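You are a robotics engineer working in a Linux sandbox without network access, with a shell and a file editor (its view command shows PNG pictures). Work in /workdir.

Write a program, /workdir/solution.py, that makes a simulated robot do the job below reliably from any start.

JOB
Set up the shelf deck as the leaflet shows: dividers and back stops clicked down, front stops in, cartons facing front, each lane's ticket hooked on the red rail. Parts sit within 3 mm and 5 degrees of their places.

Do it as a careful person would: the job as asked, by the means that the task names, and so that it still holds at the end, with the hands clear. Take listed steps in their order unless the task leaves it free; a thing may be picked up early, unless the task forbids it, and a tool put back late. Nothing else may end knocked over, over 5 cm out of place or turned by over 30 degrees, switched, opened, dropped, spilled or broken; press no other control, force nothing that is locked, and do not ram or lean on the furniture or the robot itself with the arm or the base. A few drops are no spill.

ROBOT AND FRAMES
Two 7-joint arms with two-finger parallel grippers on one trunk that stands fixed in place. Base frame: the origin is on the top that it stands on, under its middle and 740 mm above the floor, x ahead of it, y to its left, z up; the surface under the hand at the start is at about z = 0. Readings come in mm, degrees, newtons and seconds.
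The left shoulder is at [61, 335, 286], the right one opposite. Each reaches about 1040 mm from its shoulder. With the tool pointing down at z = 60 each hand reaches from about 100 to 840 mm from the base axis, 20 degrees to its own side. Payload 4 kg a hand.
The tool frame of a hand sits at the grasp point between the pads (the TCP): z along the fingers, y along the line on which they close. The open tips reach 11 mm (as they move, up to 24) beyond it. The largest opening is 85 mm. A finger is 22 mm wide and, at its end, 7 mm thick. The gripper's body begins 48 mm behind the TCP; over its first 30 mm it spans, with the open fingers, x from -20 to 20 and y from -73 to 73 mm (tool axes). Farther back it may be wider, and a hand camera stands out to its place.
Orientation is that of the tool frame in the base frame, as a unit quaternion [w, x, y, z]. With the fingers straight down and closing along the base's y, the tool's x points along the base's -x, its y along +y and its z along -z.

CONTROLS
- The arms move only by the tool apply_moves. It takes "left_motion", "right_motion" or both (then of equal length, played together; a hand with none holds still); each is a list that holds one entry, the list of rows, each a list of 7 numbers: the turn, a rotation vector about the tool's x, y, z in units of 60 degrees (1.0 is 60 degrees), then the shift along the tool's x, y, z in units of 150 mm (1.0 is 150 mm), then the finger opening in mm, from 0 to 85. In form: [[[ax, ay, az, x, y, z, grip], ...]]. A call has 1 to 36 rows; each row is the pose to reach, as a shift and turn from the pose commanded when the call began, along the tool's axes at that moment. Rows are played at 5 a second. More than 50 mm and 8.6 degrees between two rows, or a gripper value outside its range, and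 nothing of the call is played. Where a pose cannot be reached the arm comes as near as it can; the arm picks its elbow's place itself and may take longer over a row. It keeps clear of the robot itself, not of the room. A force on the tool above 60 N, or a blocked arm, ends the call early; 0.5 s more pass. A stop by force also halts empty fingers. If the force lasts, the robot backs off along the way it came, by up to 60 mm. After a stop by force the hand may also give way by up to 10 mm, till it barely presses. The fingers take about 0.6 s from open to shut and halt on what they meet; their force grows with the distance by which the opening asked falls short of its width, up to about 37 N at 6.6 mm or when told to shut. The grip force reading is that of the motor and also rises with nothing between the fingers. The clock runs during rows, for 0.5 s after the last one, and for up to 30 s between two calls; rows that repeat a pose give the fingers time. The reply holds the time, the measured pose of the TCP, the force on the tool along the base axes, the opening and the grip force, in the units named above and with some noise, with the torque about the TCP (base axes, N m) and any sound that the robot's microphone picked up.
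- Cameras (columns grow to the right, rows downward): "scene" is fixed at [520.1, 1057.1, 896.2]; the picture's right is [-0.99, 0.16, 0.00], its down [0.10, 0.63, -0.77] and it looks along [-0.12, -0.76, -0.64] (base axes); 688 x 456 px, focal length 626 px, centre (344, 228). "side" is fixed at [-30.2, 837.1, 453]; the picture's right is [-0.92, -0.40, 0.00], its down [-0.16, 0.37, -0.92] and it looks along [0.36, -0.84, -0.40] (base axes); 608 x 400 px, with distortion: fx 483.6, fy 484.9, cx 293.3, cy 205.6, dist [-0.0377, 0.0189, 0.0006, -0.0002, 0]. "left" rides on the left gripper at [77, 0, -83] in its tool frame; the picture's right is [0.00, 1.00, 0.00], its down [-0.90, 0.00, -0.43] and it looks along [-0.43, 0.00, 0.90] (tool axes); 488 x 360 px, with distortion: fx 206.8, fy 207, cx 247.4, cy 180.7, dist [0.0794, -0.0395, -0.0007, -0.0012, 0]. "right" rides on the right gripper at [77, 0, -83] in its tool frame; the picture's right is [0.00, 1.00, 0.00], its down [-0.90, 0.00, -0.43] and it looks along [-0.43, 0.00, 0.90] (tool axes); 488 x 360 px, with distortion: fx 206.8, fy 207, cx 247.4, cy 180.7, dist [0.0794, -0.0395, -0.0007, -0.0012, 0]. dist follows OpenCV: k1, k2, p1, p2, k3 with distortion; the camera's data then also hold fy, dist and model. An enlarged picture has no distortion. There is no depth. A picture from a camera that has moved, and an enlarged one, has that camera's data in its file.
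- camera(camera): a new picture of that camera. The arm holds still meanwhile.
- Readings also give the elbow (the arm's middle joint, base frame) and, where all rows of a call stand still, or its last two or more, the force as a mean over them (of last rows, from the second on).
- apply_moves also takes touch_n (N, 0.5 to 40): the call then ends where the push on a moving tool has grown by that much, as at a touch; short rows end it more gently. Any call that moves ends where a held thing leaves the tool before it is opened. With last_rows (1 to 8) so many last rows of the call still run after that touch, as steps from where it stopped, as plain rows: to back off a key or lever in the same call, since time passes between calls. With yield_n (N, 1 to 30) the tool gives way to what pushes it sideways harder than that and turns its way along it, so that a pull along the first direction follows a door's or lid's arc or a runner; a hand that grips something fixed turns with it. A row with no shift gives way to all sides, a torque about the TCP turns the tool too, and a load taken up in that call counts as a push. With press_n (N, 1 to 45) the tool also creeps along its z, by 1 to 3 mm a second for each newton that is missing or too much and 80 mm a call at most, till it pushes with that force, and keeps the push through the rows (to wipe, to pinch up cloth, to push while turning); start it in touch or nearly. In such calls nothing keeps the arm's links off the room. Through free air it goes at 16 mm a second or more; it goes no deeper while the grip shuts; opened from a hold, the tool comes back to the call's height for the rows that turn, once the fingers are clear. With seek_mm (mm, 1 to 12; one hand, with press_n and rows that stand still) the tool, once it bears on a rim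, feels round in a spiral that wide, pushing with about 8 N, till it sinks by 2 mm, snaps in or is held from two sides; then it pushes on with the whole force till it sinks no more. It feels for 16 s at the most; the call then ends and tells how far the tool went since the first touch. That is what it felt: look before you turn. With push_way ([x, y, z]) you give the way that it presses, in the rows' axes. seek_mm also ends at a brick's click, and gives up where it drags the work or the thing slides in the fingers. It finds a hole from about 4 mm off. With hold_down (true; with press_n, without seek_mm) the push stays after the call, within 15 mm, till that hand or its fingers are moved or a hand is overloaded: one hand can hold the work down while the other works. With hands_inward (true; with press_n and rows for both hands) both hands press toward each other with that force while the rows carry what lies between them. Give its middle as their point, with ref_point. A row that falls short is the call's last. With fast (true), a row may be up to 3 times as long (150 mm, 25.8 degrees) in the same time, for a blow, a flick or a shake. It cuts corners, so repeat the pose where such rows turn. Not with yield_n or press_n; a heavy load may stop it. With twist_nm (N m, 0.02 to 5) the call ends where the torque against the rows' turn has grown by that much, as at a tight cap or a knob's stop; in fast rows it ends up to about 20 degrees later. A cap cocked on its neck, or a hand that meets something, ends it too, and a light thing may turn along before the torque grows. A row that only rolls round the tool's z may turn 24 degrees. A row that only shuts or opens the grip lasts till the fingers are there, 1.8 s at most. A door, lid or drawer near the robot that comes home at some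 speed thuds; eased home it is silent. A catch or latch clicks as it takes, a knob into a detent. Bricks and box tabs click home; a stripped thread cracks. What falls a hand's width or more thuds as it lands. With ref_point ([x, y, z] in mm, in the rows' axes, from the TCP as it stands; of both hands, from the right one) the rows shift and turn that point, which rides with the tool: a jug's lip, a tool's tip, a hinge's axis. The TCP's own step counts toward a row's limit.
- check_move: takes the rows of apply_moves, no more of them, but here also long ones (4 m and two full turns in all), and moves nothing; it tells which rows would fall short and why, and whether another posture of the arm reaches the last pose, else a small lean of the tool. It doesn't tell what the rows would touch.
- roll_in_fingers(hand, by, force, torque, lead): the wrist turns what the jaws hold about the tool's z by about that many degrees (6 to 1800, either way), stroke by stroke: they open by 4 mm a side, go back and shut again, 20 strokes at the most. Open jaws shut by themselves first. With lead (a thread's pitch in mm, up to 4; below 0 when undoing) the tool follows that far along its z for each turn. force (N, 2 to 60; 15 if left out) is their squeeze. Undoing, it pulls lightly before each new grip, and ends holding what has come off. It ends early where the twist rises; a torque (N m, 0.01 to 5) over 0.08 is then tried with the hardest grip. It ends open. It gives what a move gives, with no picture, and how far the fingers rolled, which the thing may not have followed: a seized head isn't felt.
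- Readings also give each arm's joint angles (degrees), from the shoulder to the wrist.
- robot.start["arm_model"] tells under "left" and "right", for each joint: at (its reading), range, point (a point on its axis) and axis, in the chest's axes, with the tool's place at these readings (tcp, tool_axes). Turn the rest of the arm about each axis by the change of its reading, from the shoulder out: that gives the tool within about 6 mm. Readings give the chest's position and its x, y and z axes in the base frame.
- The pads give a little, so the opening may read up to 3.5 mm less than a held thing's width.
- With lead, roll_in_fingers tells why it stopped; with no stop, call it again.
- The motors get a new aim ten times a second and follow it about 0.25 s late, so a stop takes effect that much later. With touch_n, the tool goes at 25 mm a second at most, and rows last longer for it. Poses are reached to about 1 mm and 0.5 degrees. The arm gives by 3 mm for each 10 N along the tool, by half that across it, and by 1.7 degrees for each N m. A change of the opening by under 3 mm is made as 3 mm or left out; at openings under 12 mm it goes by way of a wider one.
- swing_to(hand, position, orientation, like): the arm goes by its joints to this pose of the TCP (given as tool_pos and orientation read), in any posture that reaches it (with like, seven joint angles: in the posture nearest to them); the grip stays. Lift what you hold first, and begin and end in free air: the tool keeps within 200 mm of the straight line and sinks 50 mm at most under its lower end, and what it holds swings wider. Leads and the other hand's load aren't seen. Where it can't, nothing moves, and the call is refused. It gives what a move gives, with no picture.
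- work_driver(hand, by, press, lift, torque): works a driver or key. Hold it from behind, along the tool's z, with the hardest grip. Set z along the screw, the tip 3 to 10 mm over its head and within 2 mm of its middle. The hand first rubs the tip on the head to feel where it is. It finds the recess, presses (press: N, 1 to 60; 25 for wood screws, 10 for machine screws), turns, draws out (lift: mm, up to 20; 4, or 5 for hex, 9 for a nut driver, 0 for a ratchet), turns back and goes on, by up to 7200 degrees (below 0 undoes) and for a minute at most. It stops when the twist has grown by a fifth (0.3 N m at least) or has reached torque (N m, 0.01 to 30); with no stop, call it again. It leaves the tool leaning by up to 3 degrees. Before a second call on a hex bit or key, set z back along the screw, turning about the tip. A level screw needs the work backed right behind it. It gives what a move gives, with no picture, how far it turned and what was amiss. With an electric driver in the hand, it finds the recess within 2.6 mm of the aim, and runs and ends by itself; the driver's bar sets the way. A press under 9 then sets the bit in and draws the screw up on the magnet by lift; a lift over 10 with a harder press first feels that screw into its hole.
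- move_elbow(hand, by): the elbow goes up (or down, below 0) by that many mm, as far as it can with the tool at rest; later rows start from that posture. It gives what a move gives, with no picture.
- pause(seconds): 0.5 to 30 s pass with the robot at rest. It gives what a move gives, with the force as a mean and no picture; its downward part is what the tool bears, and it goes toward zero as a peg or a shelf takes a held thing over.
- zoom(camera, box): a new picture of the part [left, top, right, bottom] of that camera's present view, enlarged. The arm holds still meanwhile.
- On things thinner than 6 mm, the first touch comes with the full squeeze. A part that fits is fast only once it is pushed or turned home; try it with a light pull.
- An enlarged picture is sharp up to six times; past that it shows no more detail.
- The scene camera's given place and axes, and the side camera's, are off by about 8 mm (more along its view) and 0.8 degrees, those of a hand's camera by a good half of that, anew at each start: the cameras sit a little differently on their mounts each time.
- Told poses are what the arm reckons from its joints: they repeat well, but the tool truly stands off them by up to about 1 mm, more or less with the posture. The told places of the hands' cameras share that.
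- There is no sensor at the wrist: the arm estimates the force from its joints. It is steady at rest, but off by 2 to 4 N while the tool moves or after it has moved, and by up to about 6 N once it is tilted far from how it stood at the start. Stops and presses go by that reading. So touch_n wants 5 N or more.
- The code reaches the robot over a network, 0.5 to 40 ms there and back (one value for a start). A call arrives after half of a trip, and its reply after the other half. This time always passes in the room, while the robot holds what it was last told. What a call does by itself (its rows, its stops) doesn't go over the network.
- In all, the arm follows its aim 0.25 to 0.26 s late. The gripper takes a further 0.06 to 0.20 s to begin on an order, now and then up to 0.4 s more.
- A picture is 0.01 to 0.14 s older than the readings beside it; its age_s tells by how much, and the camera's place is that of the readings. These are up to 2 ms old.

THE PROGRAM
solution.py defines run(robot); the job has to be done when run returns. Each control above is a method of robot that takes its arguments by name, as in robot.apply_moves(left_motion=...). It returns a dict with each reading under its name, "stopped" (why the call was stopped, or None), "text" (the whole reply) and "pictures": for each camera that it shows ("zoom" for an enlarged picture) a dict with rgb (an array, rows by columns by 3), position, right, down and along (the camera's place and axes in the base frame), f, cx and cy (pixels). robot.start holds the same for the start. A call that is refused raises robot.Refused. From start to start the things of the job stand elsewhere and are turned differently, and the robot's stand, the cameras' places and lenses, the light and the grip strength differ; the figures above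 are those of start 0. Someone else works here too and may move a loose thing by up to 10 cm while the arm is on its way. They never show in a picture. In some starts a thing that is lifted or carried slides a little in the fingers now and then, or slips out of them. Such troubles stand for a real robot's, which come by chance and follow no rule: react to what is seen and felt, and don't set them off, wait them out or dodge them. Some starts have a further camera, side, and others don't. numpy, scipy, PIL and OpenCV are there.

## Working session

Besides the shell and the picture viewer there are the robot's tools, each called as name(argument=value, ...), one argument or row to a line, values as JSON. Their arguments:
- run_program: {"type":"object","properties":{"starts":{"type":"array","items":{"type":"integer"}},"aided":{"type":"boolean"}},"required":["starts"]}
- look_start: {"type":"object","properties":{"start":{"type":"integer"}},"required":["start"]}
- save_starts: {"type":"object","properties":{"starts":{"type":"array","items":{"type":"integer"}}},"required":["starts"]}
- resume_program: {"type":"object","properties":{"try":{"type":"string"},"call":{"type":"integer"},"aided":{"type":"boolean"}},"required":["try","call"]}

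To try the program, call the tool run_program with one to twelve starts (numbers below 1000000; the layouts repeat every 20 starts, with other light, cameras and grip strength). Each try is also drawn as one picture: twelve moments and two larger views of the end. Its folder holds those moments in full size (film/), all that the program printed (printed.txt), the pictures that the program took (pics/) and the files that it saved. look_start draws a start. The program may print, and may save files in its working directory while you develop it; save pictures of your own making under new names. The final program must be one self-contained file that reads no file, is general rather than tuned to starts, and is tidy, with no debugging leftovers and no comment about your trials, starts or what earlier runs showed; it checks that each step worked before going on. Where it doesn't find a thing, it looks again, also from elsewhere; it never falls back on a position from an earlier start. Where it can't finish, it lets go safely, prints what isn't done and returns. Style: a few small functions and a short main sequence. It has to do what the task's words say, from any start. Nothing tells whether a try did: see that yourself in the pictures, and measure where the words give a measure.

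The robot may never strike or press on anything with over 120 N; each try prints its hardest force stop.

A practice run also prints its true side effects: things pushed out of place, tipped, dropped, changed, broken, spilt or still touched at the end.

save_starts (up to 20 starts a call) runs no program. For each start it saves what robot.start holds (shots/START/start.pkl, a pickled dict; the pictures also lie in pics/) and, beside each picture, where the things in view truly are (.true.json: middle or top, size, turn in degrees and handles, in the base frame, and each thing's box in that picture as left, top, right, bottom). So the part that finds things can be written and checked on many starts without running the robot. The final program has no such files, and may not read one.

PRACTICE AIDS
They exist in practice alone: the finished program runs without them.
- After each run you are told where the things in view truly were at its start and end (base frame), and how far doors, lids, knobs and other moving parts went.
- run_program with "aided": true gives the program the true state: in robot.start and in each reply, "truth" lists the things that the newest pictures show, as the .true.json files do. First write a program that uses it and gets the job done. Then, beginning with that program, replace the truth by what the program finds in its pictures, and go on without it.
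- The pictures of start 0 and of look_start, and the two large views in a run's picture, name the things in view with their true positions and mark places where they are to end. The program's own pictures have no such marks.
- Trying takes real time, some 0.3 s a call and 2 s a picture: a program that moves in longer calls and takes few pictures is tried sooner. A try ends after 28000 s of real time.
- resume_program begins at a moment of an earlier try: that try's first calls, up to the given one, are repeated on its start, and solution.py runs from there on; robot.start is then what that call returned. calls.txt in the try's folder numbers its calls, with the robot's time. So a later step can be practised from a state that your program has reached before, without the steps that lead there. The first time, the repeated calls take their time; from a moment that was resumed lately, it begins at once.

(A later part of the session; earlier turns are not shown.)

run_program(
  starts=[93,94,95,96,97,98,99,100,101,102,103,104],
)

```text
start 93: the program ran to its end; ended at 895 s after 683 calls; force stops 0; side effects: none; picture: runs/038_start93/film.png
truly, at the start (base frame, mm): front stop middle [313.0, -142.0, 28.0], turned -88.0 degrees; serum carton middle [411.0, -324.0, 50.0], turned -120.0 degrees; serum carton middle [577.0, -177.0, 50.0], turned -71.0 degrees; price ticket middle [214.0, -216.0, 39.0], turned -94.0 degrees; front stop middle [316.0, -220.0, 28.0], turned -88.0 degrees; serum carton middle [428.0, -96.0, 50.0], turned -95.0 degrees; serum carton middle [494.0, -211.0, 50.0], turned -80.0 degrees; price ticket middle [208.0, -293.0, 39.0], turned -94.0 degrees; front stop middle [319.0, -298.0, 28.0], turned -88.0 degrees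; serum carton middle [391.0, -186.0, 50.0], turned -94.0 degrees; serum carton middle [485.0, -115.0, 50.0], turned -89.0 degrees; price ticket middle [220.0, -138.0, 39.0], turned -94.0 degrees; lane divider middle [215.0, 247.0, 29.0], turned -79.0 degrees; lane divider middle [333.0, 313.0, 29.0], turned -89.0 degrees; lane divider middle [286.0, 359.0, 29.0], turned -89.0 degrees; lane divider middle [298.0, 409.0, 29.0], turned -84.0 degrees
truly, at the end (base frame, mm): front stop middle [291.0, 134.0, 45.0], turned -90.0 degrees; serum carton middle [311.0, 134.0, 84.0], turned -90.0 degrees; serum carton middle [347.0, 134.0, 84.0], turned -90.0 degrees; price ticket middle [268.0, 134.0, 43.0], turned -90.0 degrees; front stop middle [290.0, 6.0, 45.0], turned -90.0 degrees; serum carton middle [310.0, 70.0, 84.0], turned -90.0 degrees; serum carton middle [346.0, 70.0, 84.0], turned -90.0 degrees; price ticket middle [269.0, 71.0, 43.0], turned -90.0 degrees; front stop middle [290.0, 70.0, 45.0], turned 90.0 degrees; serum carton middle [347.0, 7.0, 84.0], turned -90.0 degrees; serum carton middle [311.0, 7.0, 84.0], turned -90.0 degrees; price ticket middle [268.0, 6.0, 43.0], turned -90.0 degrees; lane divider middle [353.0, -26.0, 63.0], turned -90.0 degrees; lane divider middle [353.0, 166.0, 63.0], turned -90.0 degrees; lane divider middle [353.0, 38.0, 63.0], turned -90.0 degrees; lane divider middle [353.0, 102.0, 63.0], turned -90.0 degrees

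start 94: the program ran to its end; ended at 951 s after 688 calls; force stops 0; side effects: none; picture: runs/038_start94/film.png
truly, at the start (base frame, mm): front stop middle [201.0, -33.0, 28.0], turned -87.0 degrees; serum carton middle [369.0, -193.0, 50.0], turned -88.0 degrees; serum carton middle [493.0, 1.0, 50.0], turned -93.0 degrees; price ticket middle [113.0, -95.0, 39.0], turned -86.0 degrees; front stop middle [204.0, -111.0, 28.0], turned -87.0 degrees; serum carton middle [290.0, -6.0, 50.0], turned -106.0 degrees; serum carton middle [521.0, -156.0, 50.0], turned -91.0 degrees; price ticket middle [118.0, -173.0, 39.0], turned -86.0 degrees; front stop middle [208.0, -189.0, 28.0], turned -87.0 degrees; serum carton middle [274.0, -85.0, 50.0], turned -77.0 degrees; serum carton middle [350.0, -91.0, 50.0], turned -67.0 degrees; price ticket middle [107.0, -18.0, 39.0], turned -86.0 degrees; lane divider middle [241.0, 336.0, 29.0], turned -84.0 degrees; lane divider middle [283.0, 401.0, 29.0], turned -83.0 degrees; lane divider middle [252.0, 450.0, 29.0], turned -89.0 degrees; lane divider middle [229.0, 532.0, 29.0], turned -84.0 degrees
truly, at the end (base frame, mm): front stop middle [240.0, 234.0, 45.0], turned -90.0 degrees; serum carton middle [260.0, 234.0, 84.0], turned -91.0 degrees; serum carton middle [297.0, 234.0, 84.0], turned -91.0 degrees; price ticket middle [219.0, 234.0, 43.0], turned -90.0 degrees; front stop middle [241.0, 106.0, 45.0], turned -90.0 degrees; serum carton middle [297.0, 170.0, 84.0], turned -89.0 degrees; serum carton middle [263.0, 168.0, 84.0], turned -89.0 degrees; price ticket middle [219.0, 169.0, 43.0], turned -90.0 degrees; front stop middle [240.0, 171.0, 45.0], turned -90.0 degrees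; serum carton middle [262.0, 106.0, 84.0], turned -90.0 degrees; serum carton middle [297.0, 105.0, 84.0], turned -90.0 degrees; price ticket middle [219.0, 106.0, 43.0], turned -90.0 degrees; lane divider middle [303.0, 74.0, 63.0], turned -90.0 degrees; lane divider middle [303.0, 202.0, 63.0], turned -90.0 degrees; lane divider middle [303.0, 138.0, 63.0], turned -90.0 degrees; lane divider middle [303.0, 266.0, 63.0], turned -90.0 degrees

start 95: the program ran to its end; ended at 932 s after 692 calls; force stops 0; side effects: none; picture: runs/038_start95/film.png
truly, at the start (base frame, mm): front stop middle [279.0, -37.0, 28.0], turned -96.0 degrees; serum carton middle [358.0, -206.0, 50.0], turned -96.0 degrees; serum carton middle [574.0, -107.0, 50.0], turned -127.0 degrees; price ticket middle [141.0, 13.0, 39.0], turned -121.0 degrees; front stop middle [271.0, -115.0, 28.0], turned -96.0 degrees; serum carton middle [349.0, -36.0, 50.0], turned -76.0 degrees; serum carton middle [489.0, -177.0, 50.0], turned -91.0 degrees; price ticket middle [100.0, -54.0, 39.0], turned -121.0 degrees; front stop middle [262.0, -193.0, 28.0], turned -96.0 degrees; serum carton middle [419.0, -34.0, 50.0], turned -60.0 degrees; serum carton middle [505.0, -61.0, 50.0], turned -103.0 degrees; price ticket middle [181.0, 80.0, 39.0], turned -121.0 degrees; lane divider middle [242.0, 322.0, 29.0], turned -95.0 degrees; lane divider middle [330.0, 373.0, 29.0], turned -93.0 degrees; lane divider middle [171.0, 440.0, 29.0], turned -97.0 degrees; lane divider middle [265.0, 518.0, 29.0], turned -76.0 degrees
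truly, at the end (base frame, mm): front stop middle [291.0, 106.0, 45.0], turned -90.0 degrees; serum carton middle [311.0, 234.0, 84.0], turned -89.0 degrees; serum carton middle [347.0, 234.0, 84.0], turned -89.0 degrees; price ticket middle [269.0, 234.0, 43.0], turned -90.0 degrees; front stop middle [291.0, 234.0, 45.0], turned -90.0 degrees; serum carton middle [347.0, 170.0, 84.0], turned -90.0 degrees; serum carton middle [313.0, 171.0, 84.0], turned -90.0 degrees; price ticket middle [269.0, 169.0, 43.0], turned -90.0 degrees; front stop middle [291.0, 170.0, 45.0], turned -90.0 degrees; serum carton middle [347.0, 106.0, 84.0], turned -90.0 degrees; serum carton middle [312.0, 106.0, 84.0], turned -90.0 degrees; price ticket middle [269.0, 106.0, 43.0], turned -90.0 degrees; lane divider middle [353.0, 138.0, 63.0], turned -90.0 degrees; lane divider middle [353.0, 266.0, 63.0], turned -90.0 degrees; lane divider middle [353.0, 74.0, 63.0], turned -90.0 degrees; lane divider middle [353.0, 202.0, 63.0], turned -90.0 degrees

start 96: the program ran to its end; ended at 1022 s after 765 calls; force stops 0; side effects: none; picture: runs/038_start96/film.png
truly, at the start (base frame, mm): front stop middle [299.0, -120.0, 28.0], turned -91.0 degrees; serum carton middle [372.0, -328.0, 50.0], turned -120.0 degrees; serum carton middle [563.0, -206.0, 50.0], turned -61.0 degrees; price ticket middle [188.0, -197.0, 39.0], turned -66.0 degrees; front stop middle [298.0, -198.0, 28.0], turned -91.0 degrees; serum carton middle [396.0, -99.0, 50.0], turned -104.0 degrees; serum carton middle [595.0, -285.0, 50.0], turned -94.0 degrees; price ticket middle [220.0, -268.0, 39.0], turned -66.0 degrees; front stop middle [297.0, -276.0, 28.0], turned -91.0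 degrees; serum carton middle [489.0, -213.0, 50.0], turned -77.0 degrees; serum carton middle [402.0, -185.0, 50.0], turned -74.0 degrees; price ticket middle [157.0, -125.0, 39.0], turned -66.0 degrees; lane divider middle [325.0, 237.0, 29.0], turned -112.0 degrees; lane divider middle [340.0, 309.0, 29.0], turned -90.0 degrees; lane divider middle [276.0, 355.0, 29.0], turned -97.0 degrees; lane divider middle [310.0, 436.0, 29.0], turned -69.0 degrees
truly, at the end (base frame, mm): front stop middle [291.0, 134.0, 45.0], turned -90.0 degrees; serum carton middle [311.0, 134.0, 84.0], turned -89.0 degrees; serum carton middle [348.0, 134.0, 84.0], turned -90.0 degrees; price ticket middle [268.0, 134.0, 43.0], turned -90.0 degrees; front stop middle [291.0, 70.0, 45.0], turned -90.0 degrees; serum carton middle [346.0, 70.0, 84.0], turned -90.0 degrees; serum carton middle [312.0, 70.0, 84.0], turned -90.0 degrees; price ticket middle [268.0, 70.0, 43.0], turned -90.0 degrees; front stop middle [291.0, 5.0, 45.0], turned -90.0 degrees; serum carton middle [346.0, 6.0, 84.0], turned -90.0 degrees; serum carton middle [311.0, 6.0, 84.0], turned -90.0 degrees; price ticket middle [268.0, 6.0, 43.0], turned -90.0 degrees; lane divider middle [353.0, 166.0, 63.0], turned -90.0 degrees; lane divider middle [353.0, 102.0, 63.0], turned -90.0 degrees; lane divider middle [353.0, 38.0, 63.0], turned -90.0 degrees; lane divider middle [353.0, -26.0, 63.0], turned -90.0 degrees

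start 97: the program ran to its end; ended at 958 s after 696 calls; force stops 0; side effects: none; picture: runs/038_start97/film.png
truly, at the start (base frame, mm): front stop middle [295.0, -151.0, 28.0], turned -96.0 degrees; serum carton middle [406.0, -329.0, 50.0], turned -78.0 degrees; serum carton middle [554.0, -177.0, 50.0], turned -91.0 degrees; price ticket middle [153.0, -145.0, 39.0], turned -119.0 degrees; front stop middle [287.0, -229.0, 28.0], turned -96.0 degrees; serum carton middle [401.0, -116.0, 50.0], turned -119.0 degrees; serum carton middle [495.0, -313.0, 50.0], turned -84.0 degrees; price ticket middle [116.0, -214.0, 39.0], turned -119.0 degrees; front stop middle [278.0, -306.0, 28.0], turned -96.0 degrees; serum carton middle [419.0, -247.0, 50.0], turned -104.0 degrees; serum carton middle [479.0, -140.0, 50.0], turned -56.0 degrees; price ticket middle [190.0, -77.0, 39.0], turned -119.0 degrees; lane divider middle [343.0, 253.0, 29.0], turned -96.0 degrees; lane divider middle [296.0, 307.0, 29.0], turned -89.0 degrees; lane divider middle [293.0, 349.0, 29.0], turned -86.0 degrees; lane divider middle [273.0, 402.0, 29.0], turned -85.0 degrees
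truly, at the end (base frame, mm): front stop middle [290.0, 134.0, 45.0], turned -90.0 degrees; serum carton middle [311.0, 134.0, 84.0], turned -90.0 degrees; serum carton middle [346.0, 134.0, 84.0], turned -90.0 degrees; price ticket middle [268.0, 133.0, 43.0], turned -90.0 degrees; front stop middle [291.0, 71.0, 45.0], turned -89.0 degrees; serum carton middle [346.0, 70.0, 84.0], turned -90.0 degrees; serum carton middle [310.0, 71.0, 84.0], turned -89.0 degrees; price ticket middle [268.0, 70.0, 43.0], turned -90.0 degrees; front stop middle [290.0, 6.0, 45.0], turned -90.0 degrees; serum carton middle [311.0, 7.0, 84.0], turned -89.0 degrees; serum carton middle [347.0, 6.0, 84.0], turned -90.0 degrees; price ticket middle [268.0, 6.0, 43.0], turned -90.0 degrees; lane divider middle [352.0, 166.0, 63.0], turned -90.0 degrees; lane divider middle [353.0, 102.0, 63.0], turned -90.0 degrees; lane divider middle [353.0, 38.0, 63.0], turned -90.0 degrees; lane divider middle [353.0, -26.0, 63.0], turned -90.0 degrees

start 98: the program ran to its end; ended at 947 s after 695 calls; force stops 0; side effects: none; picture: runs/038_start98/film.png
truly, at the start (base frame, mm): front stop middle [290.0, -121.0, 28.0], turned -109.0 degrees; serum carton middle [379.0, -290.0, 50.0], turned -99.0 degrees; serum carton middle [531.0, -88.0, 50.0], turned -127.0 degrees; price ticket middle [116.0, -54.0, 39.0], turned -84.0 degrees; front stop middle [264.0, -194.0, 28.0], turned -109.0 degrees; serum carton middle [371.0, -62.0, 50.0], turned -79.0 degrees; serum carton middle [429.0, -211.0, 50.0], turned -116.0 degrees; price ticket middle [124.0, -132.0, 39.0], turned -84.0 degrees; front stop middle [239.0, -268.0, 28.0], turned -109.0 degrees; serum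 carton middle [365.0, -161.0, 50.0], turned -86.0 degrees; serum carton middle [539.0, 2.0, 50.0], turned -92.0 degrees; price ticket middle [107.0, 24.0, 39.0], turned -84.0 degrees; lane divider middle [203.0, 273.0, 29.0], turned -86.0 degrees; lane divider middle [269.0, 345.0, 29.0], turned -95.0 degrees; lane divider middle [221.0, 391.0, 29.0], turned -83.0 degrees; lane divider middle [245.0, 455.0, 29.0], turned -109.0 degrees
truly, at the end (base frame, mm): front stop middle [241.0, 185.0, 45.0], turned -90.0 degrees; serum carton middle [261.0, 183.0, 84.0], turned -90.0 degrees; serum carton middle [297.0, 185.0, 84.0], turned -90.0 degrees; price ticket middle [219.0, 184.0, 43.0], turned -90.0 degrees; serum carton middle [297.0, 120.0, 84.0], turned -90.0 degrees; serum carton middle [261.0, 119.0, 84.0], turned -89.0 degrees; price ticket middle [219.0, 119.0, 43.0], turned -90.0 degrees; serum carton middle [297.0, 56.0, 84.0], turned -89.0 degrees; serum carton middle [262.0, 56.0, 84.0], turned -89.0 degrees; price ticket middle [219.0, 56.0, 43.0], turned -90.0 degrees; lane divider middle [303.0, 24.0, 63.0], turned -90.0 degrees; lane divider middle [303.0, 216.0, 63.0], turned -90.0 degrees; lane divider middle [303.0, 88.0, 63.0], turned -90.0 degrees; lane divider middle [303.0, 152.0, 63.0], turned -90.0 degrees; back stop middle [336.0, 184.0, 71.0], turned -90.0 degrees; back stop middle [336.0, 120.0, 71.0], turned -90.0 degrees

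start 99: the program ran to its end; ended at 962 s after 712 calls; force stops 0; side effects: none; picture: runs/038_start99/film.png
truly, at the start (base frame, mm): front stop middle [295.0, -105.0, 28.0], turned -88.0 degrees; serum carton middle [433.0, -292.0, 50.0], turned -90.0 degrees; serum carton middle [490.0, -195.0, 50.0], turned -117.0 degrees; price ticket middle [225.0, -230.0, 39.0], turned -92.0 degrees; front stop middle [298.0, -183.0, 28.0], turned -88.0 degrees; serum carton middle [498.0, -26.0, 50.0], turned -99.0 degrees; serum carton middle [559.0, -277.0, 50.0], turned -101.0 degrees; price ticket middle [222.0, -308.0, 39.0], turned -92.0 degrees; front stop middle [301.0, -261.0, 28.0], turned -88.0 degrees; serum carton middle [412.0, -194.0, 50.0], turned -71.0 degrees; serum carton middle [482.0, -114.0, 50.0], turned -98.0 degrees; price ticket middle [228.0, -152.0, 39.0], turned -92.0 degrees; lane divider middle [305.0, 218.0, 29.0], turned -93.0 degrees; lane divider middle [245.0, 291.0, 29.0], turned -88.0 degrees; lane divider middle [282.0, 357.0, 29.0], turned -86.0 degrees; lane divider middle [334.0, 421.0, 29.0], turned -67.0 degrees
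truly, at the end (base frame, mm): front stop middle [291.0, 135.0, 45.0], turned -90.0 degrees; serum carton middle [346.0, 133.0, 84.0], turned -90.0 degrees; serum carton middle [310.0, 134.0, 84.0], turned -90.0 degrees; price ticket middle [269.0, 132.0, 43.0], turned -90.0 degrees; front stop middle [291.0, 71.0, 45.0], turned -90.0 degrees; serum carton middle [346.0, 71.0, 84.0], turned -90.0 degrees; serum carton middle [312.0, 70.0, 84.0], turned -90.0 degrees; price ticket middle [268.0, 71.0, 43.0], turned -90.0 degrees; front stop middle [291.0, 6.0, 45.0], turned 90.0 degrees; serum carton middle [346.0, 7.0, 84.0], turned -90.0 degrees; serum carton middle [311.0, 6.0, 84.0], turned -90.0 degrees; price ticket middle [268.0, 6.0, 43.0], turned -90.0 degrees; lane divider middle [353.0, -26.0, 63.0], turned -90.0 degrees; lane divider middle [353.0, 38.0, 63.0], turned -90.0 degrees; lane divider middle [353.0, 102.0, 63.0], turned -90.0 degrees; lane divider middle [353.0, 166.0, 63.0], turned -90.0 degrees

start 100: the program ran to its end; ended at 5653 s after 4588 calls; force stops 0; side effects: none; picture: runs/038_start100/film.png
truly, at the start (base frame, mm): front stop middle [304.0, -169.0, 28.0], turned -76.0 degrees; serum carton middle [538.0, -181.0, 50.0], turned -91.0 degrees; serum carton middle [613.0, -150.0, 50.0], turned -68.0 degrees; price ticket middle [199.0, -210.0, 39.0], turned -103.0 degrees; front stop middle [323.0, -244.0, 28.0], turned -76.0 degrees; serum carton middle [431.0, -123.0, 50.0], turned -97.0 degrees; serum carton middle [561.0, -275.0, 50.0], turned -96.0 degrees; price ticket middle [181.0, -286.0, 39.0], turned -103.0 degrees; front stop middle [343.0, -320.0, 28.0], turned -76.0 degrees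; serum carton middle [415.0, -251.0, 50.0], turned -73.0 degrees; serum carton middle [498.0, -48.0, 50.0], turned -72.0 degrees; price ticket middle [217.0, -134.0, 39.0], turned -103.0 degrees; lane divider middle [229.0, 238.0, 29.0], turned -106.0 degrees; lane divider middle [223.0, 304.0, 29.0], turned -94.0 degrees; lane divider middle [310.0, 345.0, 29.0], turned -90.0 degrees; lane divider middle [267.0, 406.0, 29.0], turned -107.0 degrees
truly, at the end (base frame, mm): front stop middle [291.0, 134.0, 45.0], turned -90.0 degrees; serum carton middle [347.0, 134.0, 84.0], turned -90.0 degrees; serum carton middle [311.0, 134.0, 84.0], turned -90.0 degrees; price ticket middle [269.0, 130.0, 43.0], turned -90.0 degrees; front stop middle [291.0, 6.0, 45.0], turned 90.0 degrees; serum carton middle [347.0, 70.0, 84.0], turned -91.0 degrees; serum carton middle [311.0, 71.0, 84.0], turned -88.0 degrees; price ticket middle [268.0, 69.0, 43.0], turned -90.0 degrees; front stop middle [291.0, 70.0, 45.0], turned 90.0 degrees; serum carton middle [346.0, 6.0, 84.0], turned -90.0 degrees; serum carton middle [311.0, 6.0, 84.0], turned -90.0 degrees; price ticket middle [269.0, 4.0, 43.0], turned -90.0 degrees; lane divider middle [353.0, 38.0, 63.0], turned -90.0 degrees; lane divider middle [353.0, -26.0, 63.0], turned -90.0 degrees; lane divider middle [353.0, 166.0, 63.0], turned -90.0 degrees; lane divider middle [353.0, 102.0, 63.0], turned -90.0 degrees
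Stopped, as a carton is not where it was. Not done: green carton

start 101: the program ran to its end; ended at 1008 s after 829 calls; force stops 0; side effects: none; picture: runs/038_start101/film.png
truly, at the start (base frame, mm): front stop middle [225.0, -63.0, 28.0], turned -58.0 degrees; serum carton middle [406.0, -242.0, 50.0], turned -102.0 degrees; serum carton middle [566.0, -106.0, 50.0], turned -111.0 degrees; price ticket middle [131.0, -68.0, 39.0], turned -89.0 degrees; front stop middle [266.0, -129.0, 28.0], turned -58.0 degrees; serum carton middle [413.0, 6.0, 50.0], turned -93.0 degrees; serum carton middle [470.0, -204.0, 50.0], turned -68.0 degrees; price ticket middle [133.0, -146.0, 39.0], turned -89.0 degrees; front stop middle [307.0, -195.0, 28.0], turned -58.0 degrees; serum carton middle [406.0, -80.0, 50.0], turned -73.0 degrees; serum carton middle [485.0, 11.0, 50.0], turned -91.0 degrees; price ticket middle [129.0, 10.0, 39.0], turned -89.0 degrees; lane divider middle [274.0, 327.0, 29.0], turned -81.0 degrees; lane divider middle [258.0, 391.0, 29.0], turned -93.0 degrees; lane divider middle [304.0, 448.0, 29.0], turned -99.0 degrees; lane divider middle [300.0, 517.0, 29.0], turned -84.0 degrees
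truly, at the end (base frame, mm): front stop middle [291.0, 234.0, 45.0], turned -90.0 degrees; serum carton middle [310.0, 234.0, 84.0], turned -90.0 degrees; serum carton middle [347.0, 233.0, 84.0], turned -90.0 degrees; price ticket middle [269.0, 234.0, 43.0], turned -90.0 degrees; front stop middle [291.0, 170.0, 45.0], turned -90.0 degrees; serum carton middle [347.0, 170.0, 84.0], turned -90.0 degrees; serum carton middle [311.0, 169.0, 84.0], turned -90.0 degrees; price ticket middle [269.0, 169.0, 43.0], turned -90.0 degrees; front stop middle [291.0, 107.0, 45.0], turned 90.0 degrees; serum carton middle [311.0, 106.0, 84.0], turned -91.0 degrees; serum carton middle [347.0, 106.0, 84.0], turned -91.0 degrees; price ticket middle [269.0, 107.0, 43.0], turned -89.0 degrees; lane divider middle [353.0, 138.0, 63.0], turned -90.0 degrees; lane divider middle [353.0, 74.0, 63.0], turned -90.0 degrees; lane divider middle [353.0, 202.0, 63.0], turned -90.0 degrees; lane divider middle [353.0, 266.0, 63.0], turned -90.0 degrees

start 102: the program ran to its end; ended at 1157 s after 835 calls; force stops 0; side effects: none; picture: runs/038_start102/film.png
truly, at the start (base frame, mm): front stop middle [292.0, -139.0, 28.0], turned -82.0 degrees; serum carton middle [380.0, -343.0, 50.0], turned -80.0 degrees; serum carton middle [598.0, -152.0, 50.0], turned -119.0 degrees; price ticket middle [175.0, -136.0, 39.0], turned -101.0 degrees; front stop middle [303.0, -217.0, 28.0], turned -82.0 degrees; serum carton middle [403.0, -123.0, 50.0], turned -103.0 degrees; serum carton middle [586.0, -256.0, 50.0], turned -82.0 degrees; price ticket middle [159.0, -212.0, 39.0], turned -101.0 degrees; front stop middle [313.0, -294.0, 28.0], turned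 -82.0 degrees; serum carton middle [501.0, -212.0, 50.0], turned -66.0 degrees; serum carton middle [516.0, -64.0, 50.0], turned -95.0 degrees; price ticket middle [190.0, -60.0, 39.0], turned -101.0 degrees; lane divider middle [222.0, 251.0, 29.0], turned -82.0 degrees; lane divider middle [284.0, 302.0, 29.0], turned -89.0 degrees; lane divider middle [281.0, 352.0, 29.0], turned -80.0 degrees; lane divider middle [306.0, 435.0, 29.0], turned -99.0 degrees
truly, at the end (base frame, mm): front stop middle [291.0, 6.0, 45.0], turned -90.0 degrees; serum carton middle [311.0, 135.0, 84.0], turned -90.0 degrees; serum carton middle [347.0, 135.0, 84.0], turned -90.0 degrees; price ticket middle [269.0, 135.0, 43.0], turned -90.0 degrees; front stop middle [291.0, 134.0, 45.0], turned 89.0 degrees; serum carton middle [347.0, 71.0, 84.0], turned -90.0 degrees; serum carton middle [310.0, 71.0, 84.0], turned -91.0 degrees; price ticket middle [269.0, 70.0, 43.0], turned -90.0 degrees; front stop middle [290.0, 71.0, 45.0], turned 90.0 degrees; serum carton middle [347.0, 7.0, 84.0], turned -90.0 degrees; serum carton middle [312.0, 7.0, 84.0], turned -89.0 degrees; price ticket middle [269.0, 6.0, 43.0], turned -90.0 degrees; lane divider middle [353.0, -26.0, 63.0], turned -90.0 degrees; lane divider middle [353.0, 102.0, 63.0], turned -90.0 degrees; lane divider middle [353.0, 38.0, 63.0], turned -90.0 degrees; lane divider middle [353.0, 166.0, 63.0], turned -90.0 degrees

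start 103: the program ran to its end; ended at 908 s after 697 calls; force stops 0; side effects: none; picture: runs/038_start103/film.png
truly, at the start (base frame, mm): serum carton middle [362.0, -313.0, 50.0], turned -59.0 degrees; serum carton middle [552.0, -134.0, 50.0], turned -99.0 degrees; price ticket middle [105.0, -125.0, 39.0], turned -84.0 degrees; front stop middle [208.0, -205.0, 28.0], turned -105.0 degrees; serum carton middle [315.0, -116.0, 50.0], turned -102.0 degrees; serum carton middle [531.0, -266.0, 50.0], turned -129.0 degrees; price ticket middle [113.0, -202.0, 39.0], turned -84.0 degrees; front stop middle [188.0, -280.0, 28.0], turned -105.0 degrees; serum carton middle [320.0, -196.0, 50.0], turned -120.0 degrees; serum carton middle [394.0, -123.0, 50.0], turned -116.0 degrees; price ticket middle [96.0, -47.0, 39.0], turned -84.0 degrees; lane divider middle [254.0, 213.0, 29.0], turned -91.0 degrees; lane divider middle [173.0, 258.0, 29.0], turned -93.0 degrees; lane divider middle [246.0, 323.0, 29.0], turned -81.0 degrees; lane divider middle [252.0, 403.0, 29.0], turned -98.0 degrees; back stop middle [387.0, 256.0, 37.0], turned -93.0 degrees
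truly, at the end (base frame, mm): serum carton middle [261.0, 134.0, 84.0], turned -90.0 degrees; serum carton middle [296.0, 134.0, 84.0], turned -90.0 degrees; price ticket middle [219.0, 133.0, 43.0], turned -90.0 degrees; front stop middle [241.0, 71.0, 45.0], turned -90.0 degrees; serum carton middle [261.0, 71.0, 84.0], turned -88.0 degrees; serum carton middle [296.0, 70.0, 84.0], turned -90.0 degrees; price ticket middle [219.0, 69.0, 43.0], turned -90.0 degrees; front stop middle [241.0, 6.0, 45.0], turned -90.0 degrees; serum carton middle [262.0, 7.0, 84.0], turned -89.0 degrees; serum carton middle [297.0, 6.0, 84.0], turned -89.0 degrees; price ticket middle [219.0, 6.0, 43.0], turned -90.0 degrees; lane divider middle [303.0, 166.0, 63.0], turned -90.0 degrees; lane divider middle [303.0, -26.0, 63.0], turned -90.0 degrees; lane divider middle [303.0, 38.0, 63.0], turned -90.0 degrees; lane divider middle [303.0, 102.0, 63.0], turned -90.0 degrees; back stop middle [336.0, 134.0, 71.0], turned -90.0 degrees

start 104: the program ran to its end; ended at 1098 s after 817 calls; force stops 0; side effects: none; picture: runs/038_start104/film.png
truly, at the start (base frame, mm): front stop middle [318.0, -139.0, 28.0], turned -80.0 degrees; serum carton middle [413.0, -283.0, 50.0], turned -83.0 degrees; serum carton middle [552.0, -224.0, 50.0], turned -112.0 degrees; price ticket middle [197.0, -196.0, 39.0], turned -104.0 degrees; front stop middle [331.0, -216.0, 28.0], turned -80.0 degrees; serum carton middle [422.0, -121.0, 50.0], turned -90.0 degrees; serum carton middle [470.0, -253.0, 50.0], turned -92.0 degrees; price ticket middle [178.0, -271.0, 39.0], turned -104.0 degrees; front stop middle [345.0, -293.0, 28.0], turned -80.0 degrees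; serum carton middle [410.0, -205.0, 50.0], turned -86.0 degrees; serum carton middle [486.0, -80.0, 50.0], turned -93.0 degrees; price ticket middle [216.0, -120.0, 39.0], turned -104.0 degrees; lane divider middle [271.0, 239.0, 29.0], turned -96.0 degrees; lane divider middle [250.0, 293.0, 29.0], turned -96.0 degrees; lane divider middle [316.0, 348.0, 29.0], turned -96.0 degrees; lane divider middle [291.0, 442.0, 29.0], turned -75.0 degrees
truly, at the end (base frame, mm): front stop middle [291.0, 133.0, 45.0], turned -90.0 degrees; serum carton middle [311.0, 134.0, 84.0], turned -91.0 degrees; serum carton middle [347.0, 134.0, 84.0], turned -90.0 degrees; price ticket middle [268.0, 133.0, 43.0], turned -90.0 degrees; serum carton middle [345.0, 70.0, 84.0], turned -90.0 degrees; serum carton middle [310.0, 69.0, 84.0], turned -90.0 degrees; price ticket middle [269.0, 70.0, 43.0], turned -89.0 degrees; serum carton middle [311.0, 6.0, 84.0], turned -90.0 degrees; serum carton middle [346.0, 7.0, 84.0], turned -90.0 degrees; price ticket middle [269.0, 7.0, 43.0], turned -90.0 degrees; lane divider middle [353.0, 102.0, 63.0], turned -90.0 degrees; lane divider middle [353.0, -26.0, 63.0], turned -90.0 degrees; lane divider middle [353.0, 166.0, 63.0], turned -90.0 degrees; lane divider middle [353.0, 38.0, 63.0], turned -90.0 degrees; back stop middle [386.0, 6.0, 71.0], turned -90.0 degrees; back stop middle [386.0, 134.0, 71.0], turned -90.0 degrees
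```

```bash
cd /workdir; python3 dev/ev.py 038 | cut -c1-1100
```

```text
== 038_start100 inspect 0.4 0.3 1.1 0.2 0.2 0.4 2.3 0.4 0.6 1.4 0.2 0.4 1.2 2.2 0.4 2.4 3.4
  front stop: c330:R2 seek NOTIN R7 seek ok
  ticket blue: c615:L5 sits(0.99 2.6 0.2) R7 OFF R7 sits(0.93 2.3 0.5) L7 OFF L7 ok
  ticket pink: c783:R12 OFF R12 ok
  ticket pink: c840:R12 OFF R12 ok
  inspect: OFF ASIDE-carton MISS c1139:found(314,65,134 p0 r180) ASIDE-carton MISS c1362:found(314,65,134 p0 r180) ASIDE-carton MISS c1588:found(314,65,134 p0 r180) ASIDE-carton MISS c1823:found(314,65,134 p0 r180) ASIDE-carton MISS c2058:found(314,65,134 p0 r180) ASIDE-carton MISS c2290:found(314,65,134 p0 r180) ASIDE-carton MISS c2522:found(314,65,134 p0 r180) ASIDE-carton MISS c2745:found(314,65,134 p0 r180) ASIDE-carton MISS c2980:found(314,65,134 p0 r180) ASIDE-carton MISS c3206:found(314,65,134 p0 r180) ASIDE-carton MISS c3429:found(314,65,134 p0 r180) ASIDE-carton MISS c3655:found(314,65,134 p0 r180) ASIDE-carton MISS c3890:found(314,65,134 p0 r180) ASIDE-carton MISS c4125:found(314,65,134 p0 r180) ASIDE-carton MISS c4348:found(314,65,134 p0 r180) ASIDE-carton MISS c4583:found(314,65,134 p0 r180) ASIDE-carton MISS **FAILED**
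== 038_start101 inspect 0.7 1.2 0.9 0.7 0.6 1.1 1.4 1.3 0.4
  carton pink: c544:R8 SLIP(406,-243,126) HELDUP c616:found(408,-242,0 p0 r0) L10 ok
== 038_start102 inspect 0.8 1.5 1.7 1.7 1.3 0.8 1.0 0.7 0.8
  divider: c167:L1 SLIP(230,244,179) c246:found(213,251,0 p0 r0) L2 ok
  front stop: c378:L2 SLIP(293,-140,81) c434:found(292,-139,50 p-1 r180) R2 seek ok
== 038_start103 inspect 0.8 0.8 0.3 1.0 1.0 1.3 0.9 0.9 0.9
== 038_start104 inspect 0.8 1.5 1.1 0.8 0.7 1.3 0.9 0.9 0.7
  carton pink: c516:R4 SLIP(414,-283,127) HELDUP c587:found(414,-283,0 p0 r0) L10 ok
== 038_start93 inspect 0.6 0.4 0.6 1.1 0.8 0.9 0.5 1.3 0.9
== 038_start94 inspect 0.8 0.3 1.8 0.2 1.1 0.1 0.9 0.6 0.9
  ticket green: c617:R16 NOWAY L24 ok
== 038_start95 inspect 0.3 1.0 1.4 2.6 0.6 0.4 1.3 1.1 1.0
  ticket pink: c543:R13 sits(0.87 2.2 0.6) R6 ok
== 038_start96 inspect 1.5 0.7 0.4 0.9 0.6 0.4 0.3 0.8 0.8
  back stop: c232:L0 empty MISS c299:found(374,286,0 p0 r0) L0 ok
  front stop: c429:R3 NOGET L4 ok
== 038_start97 inspect 0.4 0.5 1.5 0.8 0.8 0.7 1.9 0.8 0.8
== 038_start98 inspect 1.0 1.0 0.6 0.7 0.8 0.6 0.8 1.1 0.4
== 038_start99 inspect 1.0 0.9 1.6 0.6 0.6 0.3 2.0 0.8 0.6
  carton green: c531:R16 NOTIN R27 ok
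```

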